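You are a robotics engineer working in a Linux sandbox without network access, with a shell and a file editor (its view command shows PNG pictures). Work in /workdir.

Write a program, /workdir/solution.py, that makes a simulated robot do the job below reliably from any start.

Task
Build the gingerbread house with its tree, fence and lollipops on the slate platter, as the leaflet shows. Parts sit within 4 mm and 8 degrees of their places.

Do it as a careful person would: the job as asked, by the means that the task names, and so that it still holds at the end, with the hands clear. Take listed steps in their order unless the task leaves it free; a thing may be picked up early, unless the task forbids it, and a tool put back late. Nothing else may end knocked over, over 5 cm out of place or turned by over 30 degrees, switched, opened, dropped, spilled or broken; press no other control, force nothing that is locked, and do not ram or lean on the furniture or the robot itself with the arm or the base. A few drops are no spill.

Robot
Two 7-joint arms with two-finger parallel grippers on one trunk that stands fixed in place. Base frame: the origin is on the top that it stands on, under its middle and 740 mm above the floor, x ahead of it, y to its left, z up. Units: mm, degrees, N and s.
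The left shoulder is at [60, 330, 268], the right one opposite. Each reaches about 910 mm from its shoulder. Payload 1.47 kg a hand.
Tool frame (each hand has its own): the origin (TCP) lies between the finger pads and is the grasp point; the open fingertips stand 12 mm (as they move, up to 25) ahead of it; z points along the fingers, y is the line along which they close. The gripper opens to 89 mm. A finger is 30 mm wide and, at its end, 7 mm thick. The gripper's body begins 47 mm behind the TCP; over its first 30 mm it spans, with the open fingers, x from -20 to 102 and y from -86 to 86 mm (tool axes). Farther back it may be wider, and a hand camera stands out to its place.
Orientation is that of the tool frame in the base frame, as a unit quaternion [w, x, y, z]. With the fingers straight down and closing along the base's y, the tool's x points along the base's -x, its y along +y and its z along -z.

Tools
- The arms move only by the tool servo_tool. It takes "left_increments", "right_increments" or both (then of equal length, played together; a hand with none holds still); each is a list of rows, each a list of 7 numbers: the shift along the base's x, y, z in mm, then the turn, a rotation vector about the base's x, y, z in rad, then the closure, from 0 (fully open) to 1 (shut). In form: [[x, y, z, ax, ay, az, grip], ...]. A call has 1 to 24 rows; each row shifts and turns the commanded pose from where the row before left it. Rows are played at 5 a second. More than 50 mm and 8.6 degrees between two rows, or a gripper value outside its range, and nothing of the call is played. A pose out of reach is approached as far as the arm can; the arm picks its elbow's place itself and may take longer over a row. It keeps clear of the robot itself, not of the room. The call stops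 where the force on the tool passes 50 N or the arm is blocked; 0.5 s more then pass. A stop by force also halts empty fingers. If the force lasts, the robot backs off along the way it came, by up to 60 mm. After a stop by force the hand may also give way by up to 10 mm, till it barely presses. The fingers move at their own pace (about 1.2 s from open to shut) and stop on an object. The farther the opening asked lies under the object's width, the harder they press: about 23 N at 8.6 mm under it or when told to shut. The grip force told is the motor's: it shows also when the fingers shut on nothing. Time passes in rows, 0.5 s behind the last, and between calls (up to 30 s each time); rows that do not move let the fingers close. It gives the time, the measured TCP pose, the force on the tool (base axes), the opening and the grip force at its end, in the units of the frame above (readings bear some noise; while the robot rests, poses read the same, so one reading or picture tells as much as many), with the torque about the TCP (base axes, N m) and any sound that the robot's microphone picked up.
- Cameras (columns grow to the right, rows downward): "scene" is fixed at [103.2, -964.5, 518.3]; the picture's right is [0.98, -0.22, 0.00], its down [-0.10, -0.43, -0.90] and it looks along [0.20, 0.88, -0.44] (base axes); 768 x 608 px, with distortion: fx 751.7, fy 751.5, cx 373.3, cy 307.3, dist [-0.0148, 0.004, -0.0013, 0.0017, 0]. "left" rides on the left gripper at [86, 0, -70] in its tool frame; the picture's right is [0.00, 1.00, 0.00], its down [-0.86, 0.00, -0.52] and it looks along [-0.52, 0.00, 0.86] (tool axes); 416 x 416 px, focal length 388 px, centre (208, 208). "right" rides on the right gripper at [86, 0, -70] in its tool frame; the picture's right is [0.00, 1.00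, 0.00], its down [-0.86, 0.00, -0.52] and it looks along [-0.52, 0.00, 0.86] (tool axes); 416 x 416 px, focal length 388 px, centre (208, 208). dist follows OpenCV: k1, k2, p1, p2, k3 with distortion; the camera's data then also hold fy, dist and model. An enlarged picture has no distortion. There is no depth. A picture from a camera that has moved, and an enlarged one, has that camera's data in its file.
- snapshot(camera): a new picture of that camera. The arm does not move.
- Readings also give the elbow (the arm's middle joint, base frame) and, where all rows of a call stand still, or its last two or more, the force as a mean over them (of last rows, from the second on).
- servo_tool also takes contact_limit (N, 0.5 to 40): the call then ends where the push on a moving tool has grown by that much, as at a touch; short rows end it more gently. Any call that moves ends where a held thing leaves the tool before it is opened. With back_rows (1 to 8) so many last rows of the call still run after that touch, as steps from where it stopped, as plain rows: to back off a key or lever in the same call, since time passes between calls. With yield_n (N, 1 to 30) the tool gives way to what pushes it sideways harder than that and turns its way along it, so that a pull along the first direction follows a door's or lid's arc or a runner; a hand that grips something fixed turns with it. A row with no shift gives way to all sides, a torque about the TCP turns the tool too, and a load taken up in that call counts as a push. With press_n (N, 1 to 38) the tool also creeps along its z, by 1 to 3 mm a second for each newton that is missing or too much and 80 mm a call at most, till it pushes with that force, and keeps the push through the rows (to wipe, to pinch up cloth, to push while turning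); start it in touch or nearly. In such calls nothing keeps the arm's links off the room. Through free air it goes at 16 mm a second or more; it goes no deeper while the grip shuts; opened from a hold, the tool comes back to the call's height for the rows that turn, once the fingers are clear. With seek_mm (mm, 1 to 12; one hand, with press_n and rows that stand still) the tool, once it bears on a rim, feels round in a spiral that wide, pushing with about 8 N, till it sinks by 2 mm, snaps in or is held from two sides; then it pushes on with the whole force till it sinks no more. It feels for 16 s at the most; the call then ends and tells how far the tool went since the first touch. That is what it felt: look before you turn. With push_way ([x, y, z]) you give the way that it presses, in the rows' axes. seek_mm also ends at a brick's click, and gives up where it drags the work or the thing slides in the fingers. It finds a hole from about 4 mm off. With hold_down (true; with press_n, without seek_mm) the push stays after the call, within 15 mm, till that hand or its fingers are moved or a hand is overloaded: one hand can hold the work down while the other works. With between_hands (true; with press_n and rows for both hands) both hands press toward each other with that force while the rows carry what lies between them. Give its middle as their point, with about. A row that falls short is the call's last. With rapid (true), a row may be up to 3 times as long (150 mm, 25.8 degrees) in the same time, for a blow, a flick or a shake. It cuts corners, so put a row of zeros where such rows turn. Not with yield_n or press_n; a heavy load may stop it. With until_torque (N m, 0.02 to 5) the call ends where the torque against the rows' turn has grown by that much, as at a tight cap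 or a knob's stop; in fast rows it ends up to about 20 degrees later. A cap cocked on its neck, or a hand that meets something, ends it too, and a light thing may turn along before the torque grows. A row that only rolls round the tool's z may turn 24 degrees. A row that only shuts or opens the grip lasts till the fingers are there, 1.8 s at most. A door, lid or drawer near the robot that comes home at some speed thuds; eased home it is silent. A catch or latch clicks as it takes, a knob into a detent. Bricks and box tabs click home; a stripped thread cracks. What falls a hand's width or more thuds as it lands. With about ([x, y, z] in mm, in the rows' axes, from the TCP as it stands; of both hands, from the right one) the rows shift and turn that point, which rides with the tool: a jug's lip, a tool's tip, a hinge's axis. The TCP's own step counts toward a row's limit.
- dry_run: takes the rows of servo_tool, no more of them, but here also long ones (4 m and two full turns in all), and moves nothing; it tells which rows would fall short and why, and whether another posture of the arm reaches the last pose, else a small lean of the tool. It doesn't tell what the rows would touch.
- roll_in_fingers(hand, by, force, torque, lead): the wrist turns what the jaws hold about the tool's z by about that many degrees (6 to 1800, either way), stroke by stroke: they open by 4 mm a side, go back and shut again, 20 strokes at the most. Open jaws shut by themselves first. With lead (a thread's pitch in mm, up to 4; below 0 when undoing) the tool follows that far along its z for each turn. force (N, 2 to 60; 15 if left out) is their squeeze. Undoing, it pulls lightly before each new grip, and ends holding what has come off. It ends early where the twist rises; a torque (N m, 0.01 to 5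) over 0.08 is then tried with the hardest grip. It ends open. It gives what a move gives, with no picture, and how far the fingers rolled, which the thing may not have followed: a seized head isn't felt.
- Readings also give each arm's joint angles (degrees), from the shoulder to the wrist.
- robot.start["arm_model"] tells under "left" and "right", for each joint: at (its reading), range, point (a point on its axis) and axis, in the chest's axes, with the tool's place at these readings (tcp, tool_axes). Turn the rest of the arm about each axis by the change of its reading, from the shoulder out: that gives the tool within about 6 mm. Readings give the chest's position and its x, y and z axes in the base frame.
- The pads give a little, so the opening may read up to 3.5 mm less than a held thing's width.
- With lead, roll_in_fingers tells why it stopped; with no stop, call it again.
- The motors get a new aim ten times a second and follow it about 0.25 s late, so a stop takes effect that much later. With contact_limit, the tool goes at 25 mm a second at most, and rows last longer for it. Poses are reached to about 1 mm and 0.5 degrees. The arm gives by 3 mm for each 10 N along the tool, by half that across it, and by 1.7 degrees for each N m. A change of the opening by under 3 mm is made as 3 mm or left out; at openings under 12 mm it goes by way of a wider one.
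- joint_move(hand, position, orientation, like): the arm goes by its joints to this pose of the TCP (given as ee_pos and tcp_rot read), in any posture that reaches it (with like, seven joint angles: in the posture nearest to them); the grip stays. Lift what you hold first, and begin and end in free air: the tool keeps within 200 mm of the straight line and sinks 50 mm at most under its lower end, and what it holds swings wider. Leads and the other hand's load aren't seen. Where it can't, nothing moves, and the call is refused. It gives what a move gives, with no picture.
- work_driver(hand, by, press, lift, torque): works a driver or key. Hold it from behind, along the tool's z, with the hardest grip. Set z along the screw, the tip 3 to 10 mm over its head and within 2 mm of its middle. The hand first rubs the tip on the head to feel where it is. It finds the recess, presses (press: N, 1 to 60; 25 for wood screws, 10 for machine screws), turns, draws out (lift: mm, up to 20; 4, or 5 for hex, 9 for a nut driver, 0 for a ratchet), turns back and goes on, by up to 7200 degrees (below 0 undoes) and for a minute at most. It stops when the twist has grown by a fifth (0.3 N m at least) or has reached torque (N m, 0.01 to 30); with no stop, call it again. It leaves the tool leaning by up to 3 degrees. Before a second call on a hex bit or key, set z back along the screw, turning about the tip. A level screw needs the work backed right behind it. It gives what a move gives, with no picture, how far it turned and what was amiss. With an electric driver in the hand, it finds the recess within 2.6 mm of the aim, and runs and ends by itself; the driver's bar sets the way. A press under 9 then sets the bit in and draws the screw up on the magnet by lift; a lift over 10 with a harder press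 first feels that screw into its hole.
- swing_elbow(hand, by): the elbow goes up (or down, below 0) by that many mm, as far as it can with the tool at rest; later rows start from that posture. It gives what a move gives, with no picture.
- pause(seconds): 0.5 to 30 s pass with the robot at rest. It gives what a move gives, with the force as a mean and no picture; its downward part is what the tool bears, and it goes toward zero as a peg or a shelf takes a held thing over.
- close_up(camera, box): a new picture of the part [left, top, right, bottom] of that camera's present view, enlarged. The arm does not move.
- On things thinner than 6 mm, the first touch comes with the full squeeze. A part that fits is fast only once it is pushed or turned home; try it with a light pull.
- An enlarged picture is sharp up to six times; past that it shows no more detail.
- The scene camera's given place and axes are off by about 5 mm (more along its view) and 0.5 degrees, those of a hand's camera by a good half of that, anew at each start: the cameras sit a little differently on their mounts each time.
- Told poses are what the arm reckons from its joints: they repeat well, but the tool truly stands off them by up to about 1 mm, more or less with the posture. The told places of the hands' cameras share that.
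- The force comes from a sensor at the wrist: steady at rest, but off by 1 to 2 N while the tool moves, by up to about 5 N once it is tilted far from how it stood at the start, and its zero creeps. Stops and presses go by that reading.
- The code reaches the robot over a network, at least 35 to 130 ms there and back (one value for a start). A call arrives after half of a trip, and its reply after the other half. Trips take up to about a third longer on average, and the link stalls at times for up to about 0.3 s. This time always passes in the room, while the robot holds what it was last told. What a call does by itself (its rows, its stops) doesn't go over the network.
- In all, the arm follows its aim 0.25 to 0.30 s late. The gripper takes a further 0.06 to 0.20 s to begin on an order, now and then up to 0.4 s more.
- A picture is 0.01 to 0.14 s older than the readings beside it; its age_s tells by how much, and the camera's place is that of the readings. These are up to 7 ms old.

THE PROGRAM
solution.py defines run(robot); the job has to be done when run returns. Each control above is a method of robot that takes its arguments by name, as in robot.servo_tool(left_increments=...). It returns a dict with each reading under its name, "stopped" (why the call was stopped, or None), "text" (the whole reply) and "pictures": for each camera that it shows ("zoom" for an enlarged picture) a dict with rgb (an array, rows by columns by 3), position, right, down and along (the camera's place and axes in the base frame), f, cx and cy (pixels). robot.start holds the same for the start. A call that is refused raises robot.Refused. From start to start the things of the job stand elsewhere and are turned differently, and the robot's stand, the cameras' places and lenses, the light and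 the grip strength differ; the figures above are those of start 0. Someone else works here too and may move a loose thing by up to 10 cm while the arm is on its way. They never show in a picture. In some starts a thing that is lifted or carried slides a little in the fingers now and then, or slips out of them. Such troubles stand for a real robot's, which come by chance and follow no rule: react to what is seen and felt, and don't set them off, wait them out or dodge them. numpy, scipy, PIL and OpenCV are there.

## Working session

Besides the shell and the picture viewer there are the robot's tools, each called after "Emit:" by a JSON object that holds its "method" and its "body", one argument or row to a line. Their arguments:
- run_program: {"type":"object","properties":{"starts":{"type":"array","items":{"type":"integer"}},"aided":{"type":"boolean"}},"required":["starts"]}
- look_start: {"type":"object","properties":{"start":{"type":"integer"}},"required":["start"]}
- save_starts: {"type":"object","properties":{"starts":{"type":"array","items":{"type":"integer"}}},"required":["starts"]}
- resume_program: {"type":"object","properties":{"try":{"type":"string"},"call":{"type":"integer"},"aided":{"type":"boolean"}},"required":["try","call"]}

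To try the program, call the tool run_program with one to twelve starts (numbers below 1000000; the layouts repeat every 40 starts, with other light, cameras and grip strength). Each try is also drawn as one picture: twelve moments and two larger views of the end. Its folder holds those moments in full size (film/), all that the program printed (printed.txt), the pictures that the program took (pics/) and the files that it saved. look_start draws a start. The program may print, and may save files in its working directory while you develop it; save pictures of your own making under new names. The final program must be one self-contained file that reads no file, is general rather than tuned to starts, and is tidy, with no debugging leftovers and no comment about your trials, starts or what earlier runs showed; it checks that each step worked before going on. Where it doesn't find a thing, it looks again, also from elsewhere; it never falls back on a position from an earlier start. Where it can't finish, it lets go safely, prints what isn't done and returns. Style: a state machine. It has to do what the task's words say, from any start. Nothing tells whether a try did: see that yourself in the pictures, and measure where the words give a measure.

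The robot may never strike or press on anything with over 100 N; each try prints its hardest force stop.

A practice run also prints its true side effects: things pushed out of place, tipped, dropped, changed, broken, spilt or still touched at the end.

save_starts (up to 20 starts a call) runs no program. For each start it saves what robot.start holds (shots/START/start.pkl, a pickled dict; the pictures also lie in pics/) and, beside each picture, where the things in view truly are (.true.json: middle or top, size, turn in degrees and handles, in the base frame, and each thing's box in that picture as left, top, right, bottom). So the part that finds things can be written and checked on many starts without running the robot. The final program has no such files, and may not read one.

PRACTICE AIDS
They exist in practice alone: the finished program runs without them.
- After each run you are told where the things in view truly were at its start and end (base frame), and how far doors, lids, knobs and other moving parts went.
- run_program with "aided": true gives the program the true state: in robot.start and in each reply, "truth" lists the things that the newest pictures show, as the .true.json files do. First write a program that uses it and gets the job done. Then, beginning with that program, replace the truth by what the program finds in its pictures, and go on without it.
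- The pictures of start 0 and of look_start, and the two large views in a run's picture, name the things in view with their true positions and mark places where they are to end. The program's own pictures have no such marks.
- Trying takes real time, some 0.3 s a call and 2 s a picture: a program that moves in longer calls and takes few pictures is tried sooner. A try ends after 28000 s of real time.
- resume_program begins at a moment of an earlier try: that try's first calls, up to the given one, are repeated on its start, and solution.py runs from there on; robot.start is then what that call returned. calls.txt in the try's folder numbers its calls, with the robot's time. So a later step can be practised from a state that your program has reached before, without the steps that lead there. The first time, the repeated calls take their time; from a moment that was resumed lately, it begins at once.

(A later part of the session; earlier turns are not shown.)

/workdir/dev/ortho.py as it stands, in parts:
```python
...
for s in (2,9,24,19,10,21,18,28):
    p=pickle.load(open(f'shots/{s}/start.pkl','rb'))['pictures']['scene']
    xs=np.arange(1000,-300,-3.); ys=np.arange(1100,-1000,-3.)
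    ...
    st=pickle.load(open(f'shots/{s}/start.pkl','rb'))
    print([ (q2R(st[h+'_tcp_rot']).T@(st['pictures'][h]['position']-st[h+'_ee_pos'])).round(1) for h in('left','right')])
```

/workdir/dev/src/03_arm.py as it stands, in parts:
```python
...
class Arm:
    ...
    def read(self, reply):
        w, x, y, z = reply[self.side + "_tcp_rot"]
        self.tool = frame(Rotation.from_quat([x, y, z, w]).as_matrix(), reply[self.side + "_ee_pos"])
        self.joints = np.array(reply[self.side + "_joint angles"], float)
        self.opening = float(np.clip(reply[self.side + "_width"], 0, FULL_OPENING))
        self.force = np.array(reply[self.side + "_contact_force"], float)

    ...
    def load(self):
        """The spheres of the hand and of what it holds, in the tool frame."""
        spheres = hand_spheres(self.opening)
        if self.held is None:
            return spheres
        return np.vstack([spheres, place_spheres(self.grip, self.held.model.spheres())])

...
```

View /workdir/dev/m1.png

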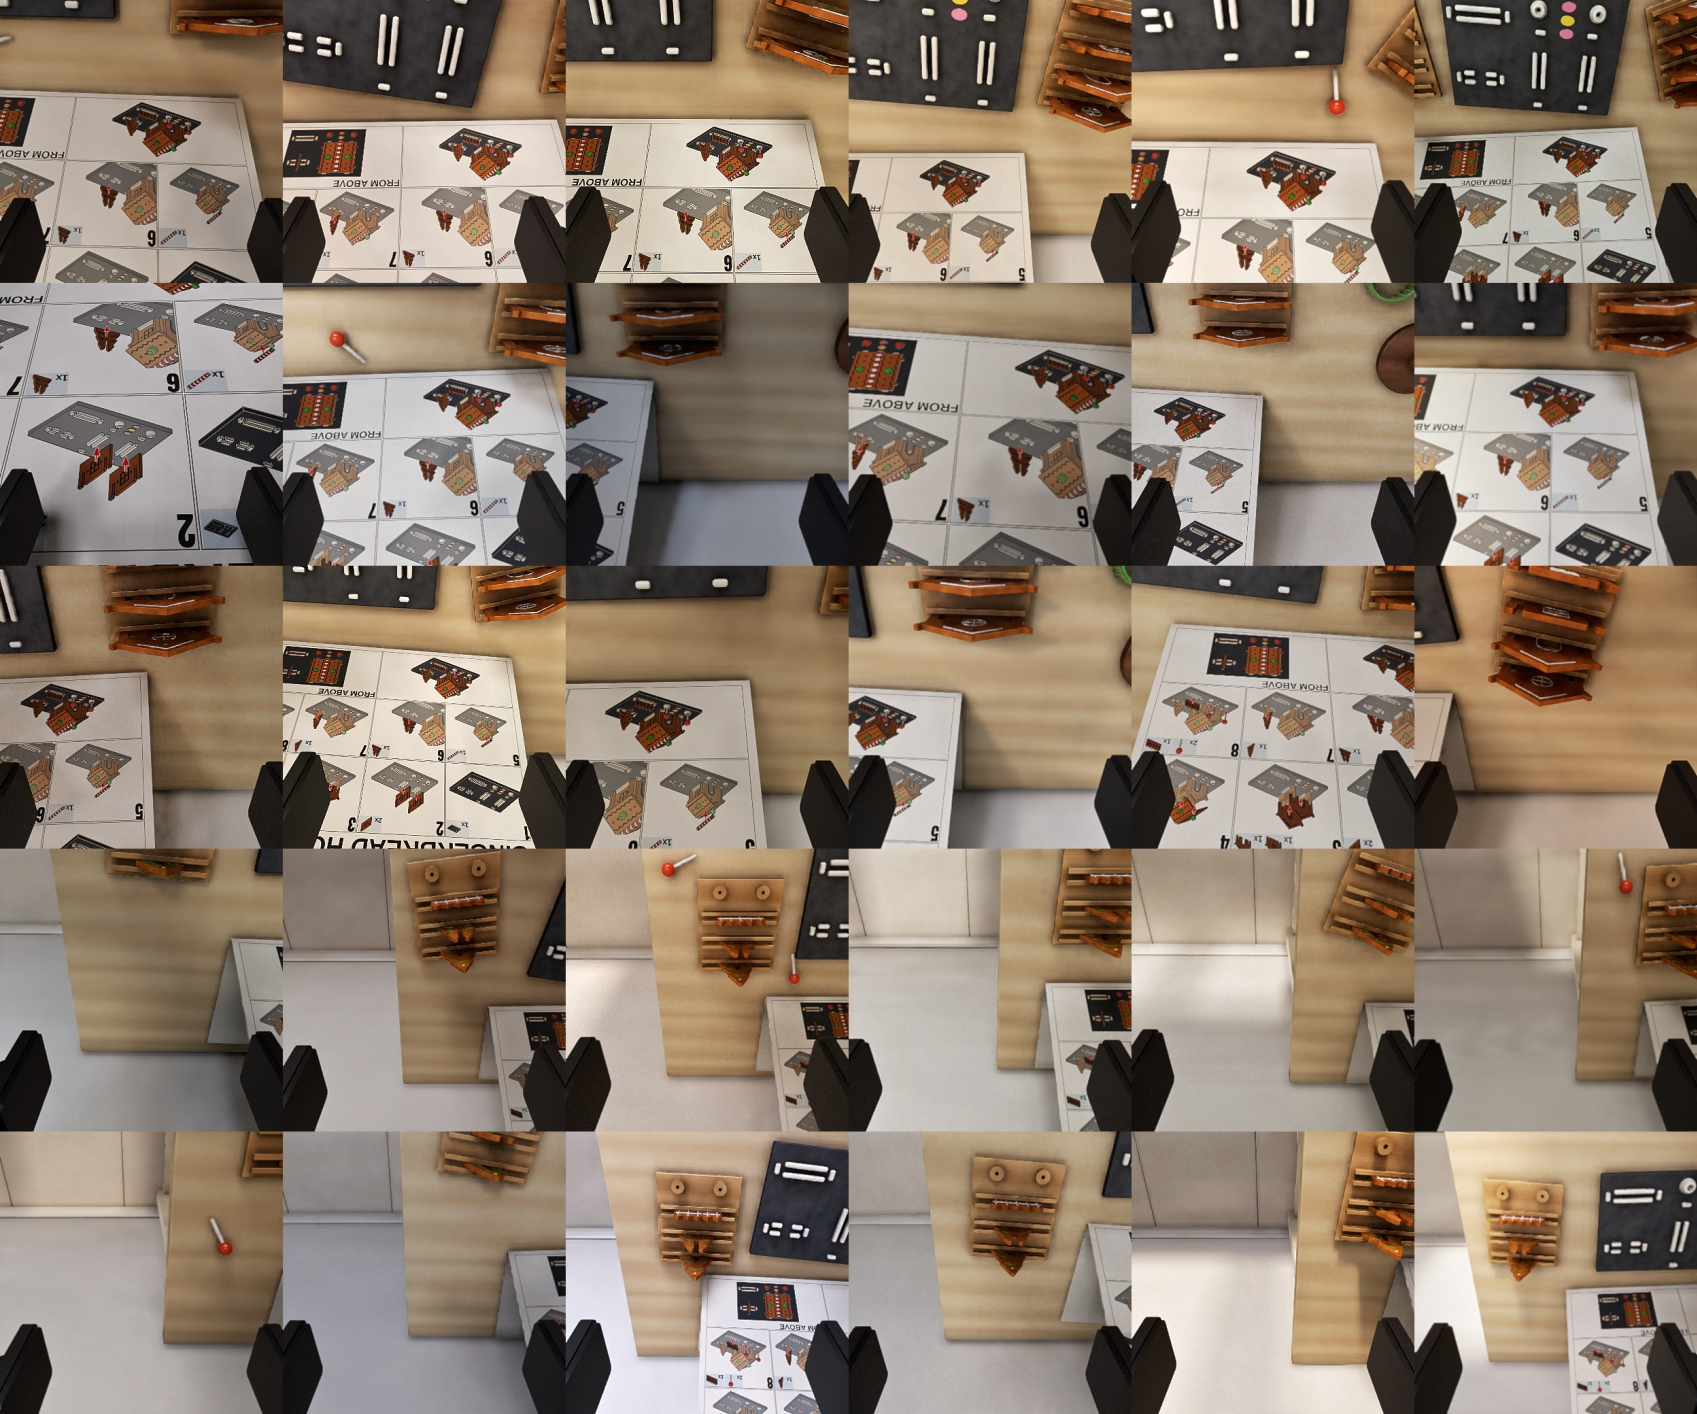

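```bash
cd /workdir; cat > dev/col.py <<'E'
import pickle,json
for f in ('01_geom','02_parts','03_arm'): exec(open(f'/workdir/dev/src/{f}.py').read())
def proj(p,P):
    d=P-p['position']; z=d@p['along']
    return np.stack([p['cx']+p['f']*(d@p['right'])/z,p['cy']+p['f']*(d@p['down'])/z],-1)
tiles=[];tiles2=[]
for s in range(30):
    st=pickle.load(open(f'shots/{s}/start.pkl','rb'))
    for h in('left','right'):
        p=st['pictures'][h]; T=json.load(open(f'shots/{s}/pics/000_{h}.true.json'))['things']
        B=[t['box'] for t in T if 'box' in t and ('gable' in t['name'] or 'tree' in t['name'])]
        if not B: continue
        B=np.array(B); x0,y0=B[:,:2].min(0); x1,y1=B[:,2:].max(0)
        if x1-x0<60 or y1-y0<60: continue
        cx,cy=(x0+x1)//2,(y0+y1)//2; x0=int(np.clip(cx-90,0,236)); y0=int(np.clip(cy-90,0,236))
        im=p['rgb'][y0:y0+180,x0:x0+180].astype(np.float32)
        l=np.log(cv2.GaussianBlur(im,(0,0),0.8)+4); a=l[...,0]-l[...,1]; b=l[...,1]-l[...,2]
        H=np.histogram2d(b.ravel(),a.ravel(),bins=90,range=[[-.3,1.5],[-.3,1.5]])[0]
        H=cv2.resize((255*np.log1p(H)/np.log1p(H.max())).astype(np.uint8),(180,180),interpolation=0); H=cv2.cvtColor(H,cv2.COLOR_GRAY2BGR)
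        for v in (0,.5,1): 
            k=int((v+.3)*100); H[k,:,1]=120; H[:,k,1]=120
        A=cv2.applyColorMap(np.clip((a-0.1)/0.9*255,0,255).astype(np.uint8),cv2.COLORMAP_TURBO)
        t=np.hstack([im[:,:,::-1].astype(np.uint8),A,H]); cv2.putText(t,f'{s}{h[0]}',(2,14),0,.5,(0,255,0))
        tiles.append(t)
print(len(tiles))
tiles=tiles[:21]
cv2.imwrite('dev/m1.png',np.vstack([np.hstack(tiles[i:i+3]) for i in range(0,21,3)]))
E
python3 dev/col.py
```

```text
35
```

View /workdir/dev/m1.png

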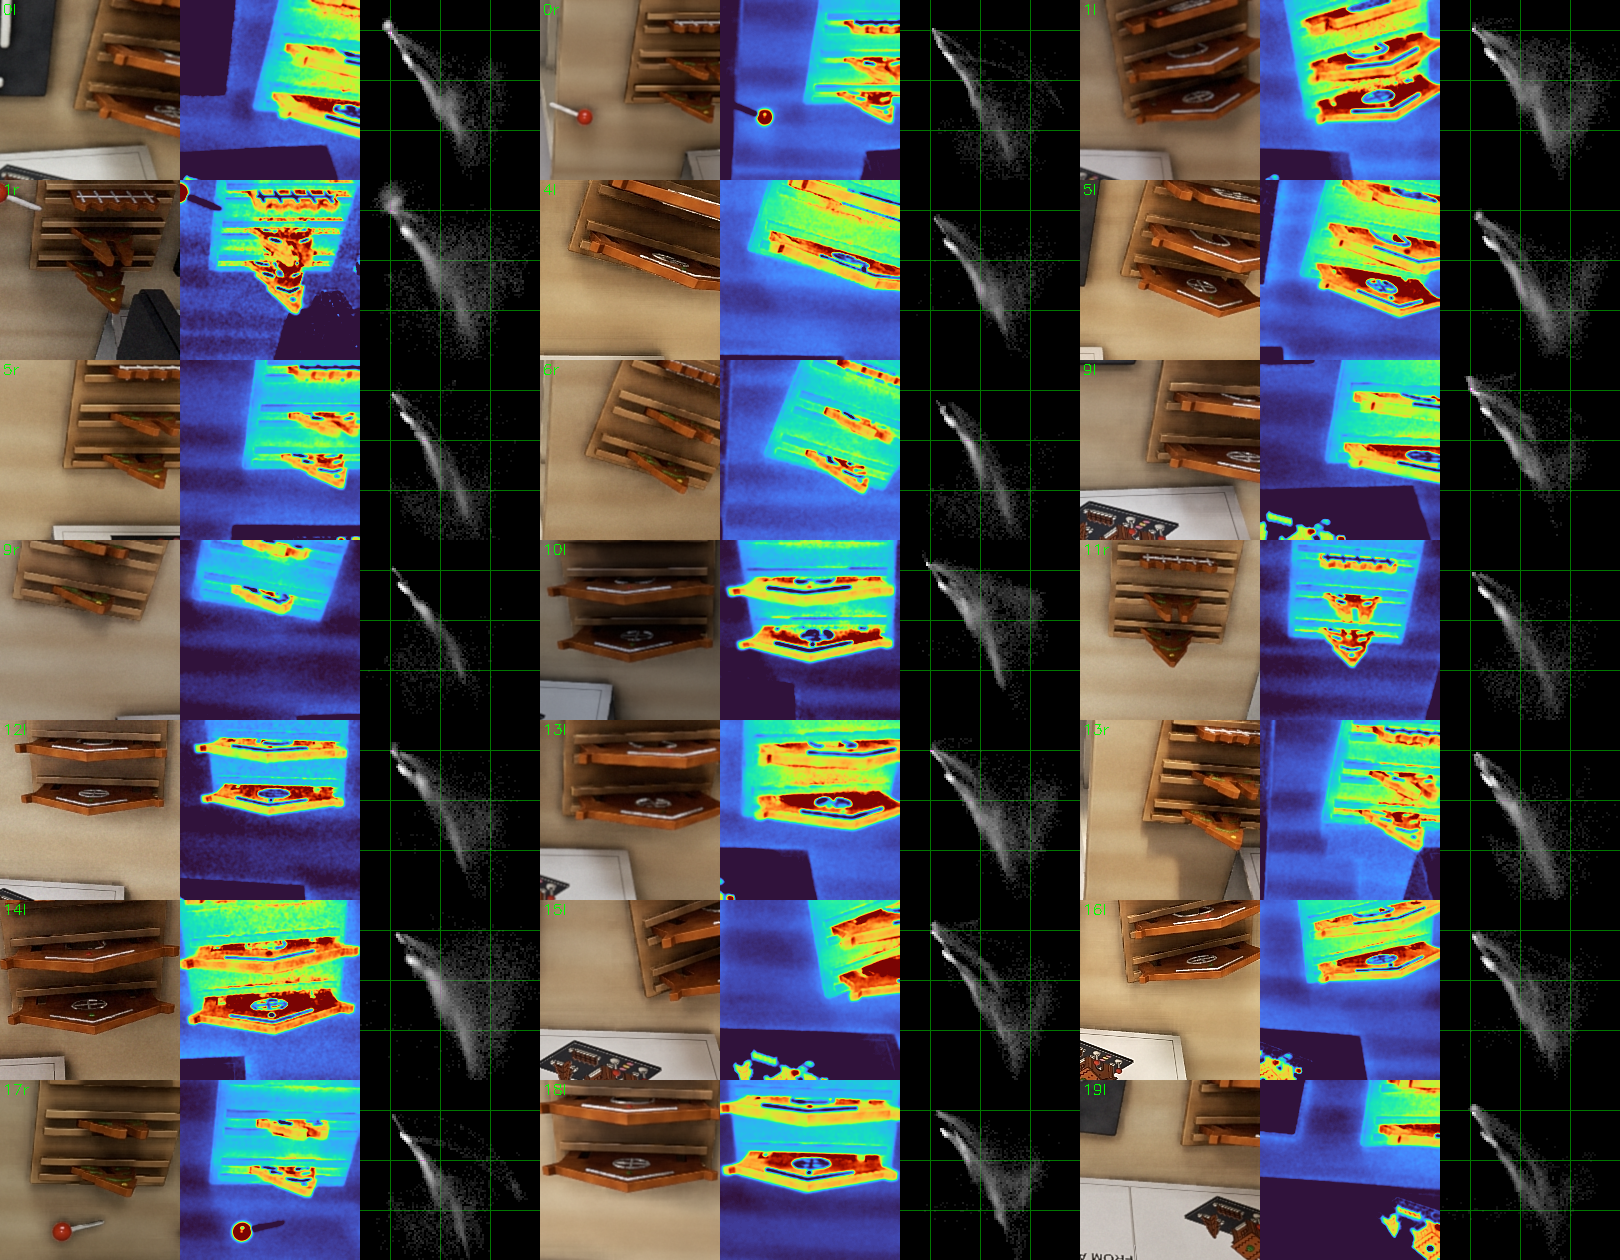

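```bash
cd /workdir; ls -la . dev dev/src; wc -l dev/src/*; cat dev/src/01_geom.py dev/src/02_parts.py
```

```text
.:
total 36
drwxr-xr-x  7 agent agent 4096 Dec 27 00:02 .
drwxr-xr-x 22 root  root  4096 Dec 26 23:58 ..
drwxr-xr-x  3 agent agent 4096 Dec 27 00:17 dev
drwxr-xr-x  2 agent agent 4096 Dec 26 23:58 pics
drwxr-xr-x  7 agent agent 4096 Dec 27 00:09 runs
drwxr-xr-x 32 agent agent 4096 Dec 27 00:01 shots
-rw-r--r--  1 agent agent 7224 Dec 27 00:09 solution.py
drwxr-xr-x  3 agent agent 4096 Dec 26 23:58 start0

dev:
total 10508
drwxr-xr-x 3 agent agent    4096 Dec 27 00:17 .
drwxr-xr-x 7 agent agent    4096 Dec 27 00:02 ..
-rw-r--r-- 1 agent agent    5262 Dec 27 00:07 base.py
-rw-r--r-- 1 agent agent    1605 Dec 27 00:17 col.py
-rw-r--r-- 1 agent agent  474009 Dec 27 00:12 g1.png
-rw-r--r-- 1 agent agent  591786 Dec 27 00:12 g11.png
-rw-r--r-- 1 agent agent  638941 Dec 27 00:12 g26.png
-rw-r--r-- 1 agent agent  578462 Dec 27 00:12 g5.png
-rw-r--r-- 1 agent agent     911 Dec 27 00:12 grid.py
-rw-r--r-- 1 agent agent     722 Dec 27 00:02 lay.py
-rw-r--r-- 1 agent agent   28374 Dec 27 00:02 lay.txt
-rw-r--r-- 1 agent agent 3016465 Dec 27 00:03 leaf.png
-rw-r--r-- 1 agent agent 2497938 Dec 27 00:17 m1.png
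-rw-r--r-- 1 agent agent 2876973 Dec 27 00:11 m2.png
-rw-r--r-- 1 agent agent     593 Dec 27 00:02 mont.py
-rw-r--r-- 1 agent agent    1009 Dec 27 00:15 ortho.py
-rw-r--r-- 1 agent agent    1474 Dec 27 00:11 rect.py
drwxr-xr-x 2 agent agent    4096 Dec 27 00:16 src

dev/src:
total 40
drwxr-xr-x 2 agent agent  4096 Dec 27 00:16 .
drwxr-xr-x 3 agent agent  4096 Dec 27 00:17 ..
-rw-r--r-- 1 agent agent  2807 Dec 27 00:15 01_geom.py
-rw-r--r-- 1 agent agent 10654 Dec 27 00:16 02_parts.py
-rw-r--r-- 1 agent agent  8111 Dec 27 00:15 03_arm.py
-rw-r--r-- 1 agent agent  6124 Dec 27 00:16 04_scene.py
   99 dev/src/01_geom.py
  220 dev/src/02_parts.py
  161 dev/src/03_arm.py
  143 dev/src/04_scene.py
  623 total
"""Builds the gingerbread house, tree, fence and lollipops on the slate platter.

Every thing has a solid model. The models are fitted to the hand cameras' pictures to learn
where things are, and they keep the arms clear of those things. A state machine takes the
parts in the leaflet's order: find, pick, carry, line up, insert, check.
Lengths are in mm, angles in degrees, poses are 4 x 4 matrices in the base frame.
"""
import itertools

import cv2
import numpy as np
from scipy.spatial.transform import Rotation

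# ----------------------------------------------------------------------------- geometry

X, Y, Z = np.eye(3)


def unit(v):
    v = np.asarray(v, float)
    return v / np.maximum(np.linalg.norm(v, axis=-1, keepdims=True), 1e-9)


def dot(a, b):
    return (a * b).sum(-1)


def frame(rotation=np.eye(3), origin=(0, 0, 0)):
    pose = np.eye(4)
    pose[:3, :3] = rotation
    pose[:3, 3] = origin
    return pose


def shift(x=0.0, y=0.0, z=0.0):
    return frame(origin=(x, y, z))


def turn(axis, degrees):
    return frame(Rotation.from_rotvec(np.radians(degrees) * unit(axis)).as_matrix())


def inverse(pose):
    return frame(pose[:3, :3].T, -pose[:3, :3].T @ pose[:3, 3])


def apply(pose, points):
    return np.asarray(points, float) @ pose[:3, :3].T + pose[:3, 3]


def moved(pose, by):
    return frame(pose[:3, :3], pose[:3, 3] + by)


def rotation_vector(start, end):
    return Rotation.from_matrix(end[:3, :3] @ start[:3, :3].T).as_rotvec()


def gap(a, b):
    """Distance and angle between two poses."""
    return np.linalg.norm(a[:3, 3] - b[:3, 3]), np.degrees(np.linalg.norm(rotation_vector(a, b)))


def blend(start, end, share):
    rotation = Rotation.from_rotvec(share * rotation_vector(start, end)).as_matrix()
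    return frame(rotation @ start[:3, :3], (1 - share) * start[:3, 3] + share * end[:3, 3])


def angle_between(a, b):
    return np.degrees(np.arccos(np.clip(dot(unit(a), unit(b)), -1, 1)))


def angle_about(axis, a, b):
    """The turn about an axis, in radians, that brings direction a nearest to b."""
    return np.arctan2(dot(axis, np.cross(a, b)), dot(a, b) - dot(axis, a) * dot(axis, b))


def spin(axis, radians):
    """Rotation matrices about one axis, one for each angle."""
    k = np.cross(np.eye(3), axis)
    a = np.asarray(radians)[..., None, None]
    return np.eye(3) + np.sin(a) * k + (1 - np.cos(a)) * (k @ k)


def heading(degrees):
    return np.array([np.cos(np.radians(degrees)), np.sin(np.radians(degrees)), 0.0])


def bearing(v):
    return np.degrees(np.arctan2(v[1], v[0]))


def z_along(direction, origin):
    """A pose whose z is the direction and whose y is level."""
    z = unit(direction)
    y = unit(np.cross(Z, z)) if abs(z[2]) < 0.99999 else Y
    return frame(np.column_stack([np.cross(y, z), y, z]), origin)


# ----------------------------------------------------------------------------- solids
# A solid gives distance(points), negative inside, and its edges. An edge sample is a row of
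# centre, tangent, mean normal, cosine of the normals' spread and the radius it is rounded by.


def edge(centre, tangent, normal, spread, radius):
    return [*centre, *unit(tangent), *unit(normal), np.cos(np.radians(spread)), radius]


def along_line(a, b, step):
    count = max(1, int(round(np.linalg.norm(b - a) / step)))
    return [a + (b - a) * (i + 0.5) / count for i in range(count)]


class Block:
    """A box with rounded edges; a ball or a rod where the rounding takes up its size."""

    def __init__(self, centre, size, radius=0.0, colour=None):
        self.centre, self.radius, self.colour = np.array(centre, float), radius, colour
        self.core = np.maximum(np.array(size) / 2 - radius, 0)
        self.bounds = [self.centre - self.core - radius, self.centre + self.core + radius]

    def distance(self, points):
        d = np.abs(points - self.centre) - self.core
        return np.linalg.norm(np.maximum(d, 0), axis=-1) + np.minimum(d.max(-1), 0) - self.radius

    def edges(self):
        rows = []
        for i in np.flatnonzero(self.core > 0.5):
            t, u, v = np.roll(np.eye(3), -i, axis=0)
            for su, sv in itertools.product((-1, 1), repeat=2):
                middle = self.centre + self.core * (su * u + sv * v)
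                for c in along_line(middle - self.core * t, middle + self.core * t, 2.5):
                    rows.append(edge(c, t, su * u + sv * v, 45, self.radius))
        if not self.core.any():
            for t in np.random.default_rng(0).normal(size=(30, 3)):
                rows.append(edge(self.centre, t, Z, 180, self.radius))
        return rows


class Turned:
    """A solid of revolution about z, given by (height, radius) pairs from below."""

    def __init__(self, profile, colour=None, place=np.eye(4)):
        self.heights, self.radii = np.array(profile, float).T
        self.colour, self.place = colour, place
        sides = (-self.radii.max(), self.radii.max())
        self.bounds = apply(place, list(itertools.product(sides, sides, self.heights)))

    def distance(self, points):
        p = apply(inverse(self.place), points)
        across = np.hypot(p[..., 0], p[..., 1]) - np.interp(p[..., 2], self.heights, self.radii)
        up = np.maximum(self.heights[0] - p[..., 2], p[..., 2] - self.heights[-1])
        inside = np.minimum(np.maximum(across, up), 0)
        return np.hypot(np.maximum(across, 0), np.maximum(up, 0)) + inside

    def edges(self):
        rows = []
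        turning = self.place[:3, :3]
        for c in along_line(self.heights[0] * Z, self.heights[-1] * Z, 2.0):
            radius = np.interp(c[2], self.heights, self.radii)
            rows.append(edge(apply(self.place, c), turning @ Z, Z, 180, radius))
        for end, sign in ((0, -1), (-1, 1)):
            for out in map(heading, range(0, 360, 20)):
                c = apply(self.place, self.radii[end] * out + self.heights[end] * Z)
                rows.append(edge(c, turning @ np.cross(Z, out), turning @ (out + sign * Z), 42, 0))
        return rows


class Biscuit:
    """A flat shape in the x-z plane, given by the half of its outline on the +x side."""

    HALF_THICKNESS, BEVEL, CELL, BORDER = 3.0, 0.7, 0.25, 12.0
    colour = "biscuit"

    def __init__(self, half):
        self.outline = np.array(half + [(-x, z) for x, z in half[::-1] if x > 0], float)
        self.bounds = [(x, y, z) for x, z in self.outline for y in (-self.HALF_THICKNESS, self.HALF_THICKNESS)]
        self.low = self.outline.min(0) - self.BORDER
        self.high = self.outline.max(0) + self.BORDER
        columns, rows = np.round((self.high - self.low) / self.CELL).astype(int) + 1
        inside = np.zeros((rows, columns), np.uint8)
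        cv2.fillPoly(inside, [np.round((self.outline - self.low) / self.CELL).astype(np.int32)], 1)
        self.field = self.CELL * (cv2.distanceTransform(1 - inside, cv2.DIST_L2, 5)
                                  - cv2.distanceTransform(inside, cv2.DIST_L2, 5))

    def flat_distance(self, xz):
        near = np.clip(xz, self.low, self.high)
        cell = ((near - self.low) / self.CELL + 0.5).astype(int)
        beyond = xz - near
        return self.field[cell[..., 1], cell[..., 0]] + np.hypot(beyond[..., 0], beyond[..., 1])

    def distance(self, points):
        flat = self.flat_distance(points[..., ::2])
        off = np.abs(points[..., 1]) - self.HALF_THICKNESS
        inside = np.minimum(np.maximum(flat, off), 0)
        return np.hypot(np.maximum(flat, 0), np.maximum(off, 0)) + inside

    def edges(self):
        corners = np.insert(self.outline, 1, 0, axis=1)
        ways = unit(np.roll(corners, -1, axis=0) - corners)
        outs = np.cross(Y, ways)
        depth = self.HALF_THICKNESS - self.BEVEL
        rows = []
        for i, (a, t, out) in enumerate(zip(corners, ways, outs)):
            for c in along_line(a, corners[(i + 1) % len(corners)], 2.5):
                for side in (-Y, Y):
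                    rows.append(edge(c - self.BEVEL * out + depth * side, t, out + side, 45, self.BEVEL))
            if dot(ways[i - 1], out) > 0.1:
                middle, spread = unit(out + outs[i - 1]), angle_between(out, outs[i - 1]) / 2
                c = a - middle * self.BEVEL / np.cos(np.radians(min(spread, 60)))
                rows += [edge(c + y * Y, Y, middle, spread, self.BEVEL) for y in (-1.5, 0, 1.5)]
        return rows


class Model:
    """The solids of one thing in its own frame."""

    def __init__(self, *solids):
        self.solids = solids
        bounds = np.vstack([solid.bounds for solid in solids])
        self.low, self.high = bounds.min(0), bounds.max(0)
        self.edges = {}
        for solid in solids:
            if solid.colour:
                self.edges[solid.colour] = np.array([*self.edges.get(solid.colour, []), *solid.edges()])

    def distance(self, points):
        return np.min([solid.distance(points) for solid in self.solids], axis=0)

    def spheres(self):
        """Spheres (x, y, z, radius) that trace the thing while it is carried."""
        rows = np.vstack(list(self.edges.values()))
        rows = rows[::max(1, len(rows) // 60)]
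        return np.column_stack([rows[:, :3], rows[:, 10]])


# ----------------------------------------------------------------------------- the things

SLATE_TOP = 10.0
RACK_FLOOR = 8.0
RACK_PITCH = 38.0
ROOF_PITCH = 35.0
BALL_RADIUS = 9.5
STEM_LENGTH = 42.5
HOUSE = np.array([18.0, 45.0, SLATE_TOP])
TREE = np.array([35.0, -79.0, SLATE_TOP])
FENCE = np.array([-52.0, -75.0, SLATE_TOP])
MOUNDS = [np.array([-62.0, y, SLATE_TOP]) for y in (85.0, 5.0)]
MOUND_HEIGHT = 14.0


def icing():
    """The piped beads: a channel and two end stops for each biscuit that stands on the slate."""
    def bead(at, dx, dy, size_x, size_y):
        return Block(at + (dx, dy, 2.5), (size_x, size_y, 7.0), 2.8, "icing")

    beads = []
    for s in (-1, 1):
        for wall in (HOUSE + 36 * Y, HOUSE - 36 * Y):
            beads += [bead(wall, 0, 6.75 * s, 54.5, 6.7), bead(wall, 54.2 * s, 0, 6.7, 14.3)]
        beads += [bead(FENCE, 6.75 * s, 0, 6.7, 60.5), bead(FENCE, 0, 39.1 * s, 14.3, 6.7)]
        beads += [bead(TREE, 6.75 * s, y, 6.7, 16.5) for y in (-16, 16)]
        beads.append(bead(TREE, 0, 32.1 * s, 14.3, 6.7))
    return beads


GABLE = [(30.6, 0), (32.4, 4), (32.4, 29), (39.6, 29), (39.6, 4), (41.4, 0), (50, 0), (50, 37),
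         (51.3, 42), (59.2, 53.3), (54.2, 56.9), (49.9, 52.3), (0, 87)]
BRANCHES = [(28, 0), (28, 8), (18, 24), (22.5, 24), (13, 43), (16.7, 43)]
GUMDROP = Turned([(3, 8), (13, 7.8), (18, 4.5)], "gumdrop", turn(X, -90))

MODELS = {
    "platter": Model(Block((0, 0, SLATE_TOP / 2), (170, 250, SLATE_TOP), 1.0), *icing(),
                     *[Turned([(0, 11), (7, 10.5), (MOUND_HEIGHT, 7.5)], None, shift(*m)) for m in MOUNDS]),
    "rack": Model(Block((0, 0, RACK_FLOOR / 2), (145, 124, RACK_FLOOR)),
                  *[Block((RACK_PITCH * i + 7 * s, 0, 12.5), (6, 114, 9))
                    for i in (-1.5, -0.5, 0.5, 1.5) for s in (-1, 1)]),
    "wall": Model(Biscuit([(50, 0), (50, 56), (41.4, 56), (39.6, 52), (39.6, 27), (32.4, 27), (32.4, 52),
                           (30.6, 56)])),
    "door gable": Model(Biscuit([(6, 36.5), (11, 28.4), (11, 0)] + GABLE)),
    "back gable": Model(Biscuit(GABLE)),
    "forked tree": Model(Biscuit(BRANCHES + [(9.4, 58), (5.5, 58), (3.7, 54), (3.7, 29)])),
    "pointed tree": Model(Biscuit([(3.7, 31), (3.7, 4), (5.5, 0)] + BRANCHES + [(1.6, 74)])),
    "fence": Model(Biscuit([(35, 0), (35, 28), (28, 35), (21, 28), (14, 35), (7, 28), (0, 35)])),
    "roof": Model(Biscuit([(54, -29.5), (54, 29.5)]), GUMDROP),
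    "candy stick": Model(Turned([(-50, 6), (50, 6)], "stripes")),
    "lollipop": Model(Block((0, 0, 0), [2 * BALL_RADIUS] * 3, BALL_RADIUS, "candy"),
                      Turned([(-STEM_LENGTH, 2.25), (-BALL_RADIUS, 2.25)], "stem")),
    "leaflet": Model(Block((0, 0, 163), (4, 420, 326))),
    "trunk": Model(Turned([(0, 48), (85, 48)]), Block((-28, 0, 97), (196, 52, 28)),
                   Turned([(0, 20), (900, 20)], None, shift(-10, 0, 105) @ turn(Y, -17))),
}


def roof_place(side):
    """The roof panel on the left (1) or right (-1) slope, its eave near the gables' hooks."""
    return shift(*(HOUSE + 87 * Z)) @ turn(X, -side * ROOF_PITCH) @ shift(0, side * 31.0, 3) @ turn(X, 90)


ACROSS = turn(Z, 90)

# The leaflet's steps: name of the place, kind of part, its pose on the platter, the places that
# must be filled before, and the height from which it is let down.
STEPS = [
    ("right wall", "wall", shift(*(HOUSE - 36 * Y)), [], 13),
    ("left wall", "wall", shift(*(HOUSE + 36 * Y)), [], 13),
    ("back gable", "back gable", shift(*(HOUSE + 36 * X)) @ ACROSS, ["right wall", "left wall"], 63),
    ("door gable", "door gable", shift(*(HOUSE - 36 * X)) @ ACROSS, ["right wall", "left wall"], 63),
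    ("left roof", "roof", roof_place(1), ["back gable", "door gable"], 14),
    ("right roof", "roof", roof_place(-1), ["back gable", "door gable"], 14),
    ("candy stick", "candy stick", shift(*(HOUSE + 94.5 * Z)) @ turn(Y, 90), ["left roof", "right roof"], 14),
    ("forked tree", "forked tree", shift(*TREE) @ ACROSS, [], 13),
    ("pointed tree", "pointed tree", shift(*TREE), ["forked tree"], 65),
    ("left lollipop", "lollipop", shift(*(MOUNDS[0] + STEM_LENGTH * Z)), [], 21),
    ("right lollipop", "lollipop", shift(*(MOUNDS[1] + STEM_LENGTH * Z)), [], 21),
    ("fence", "fence", shift(*FENCE) @ ACROSS, [], 13),
]
```

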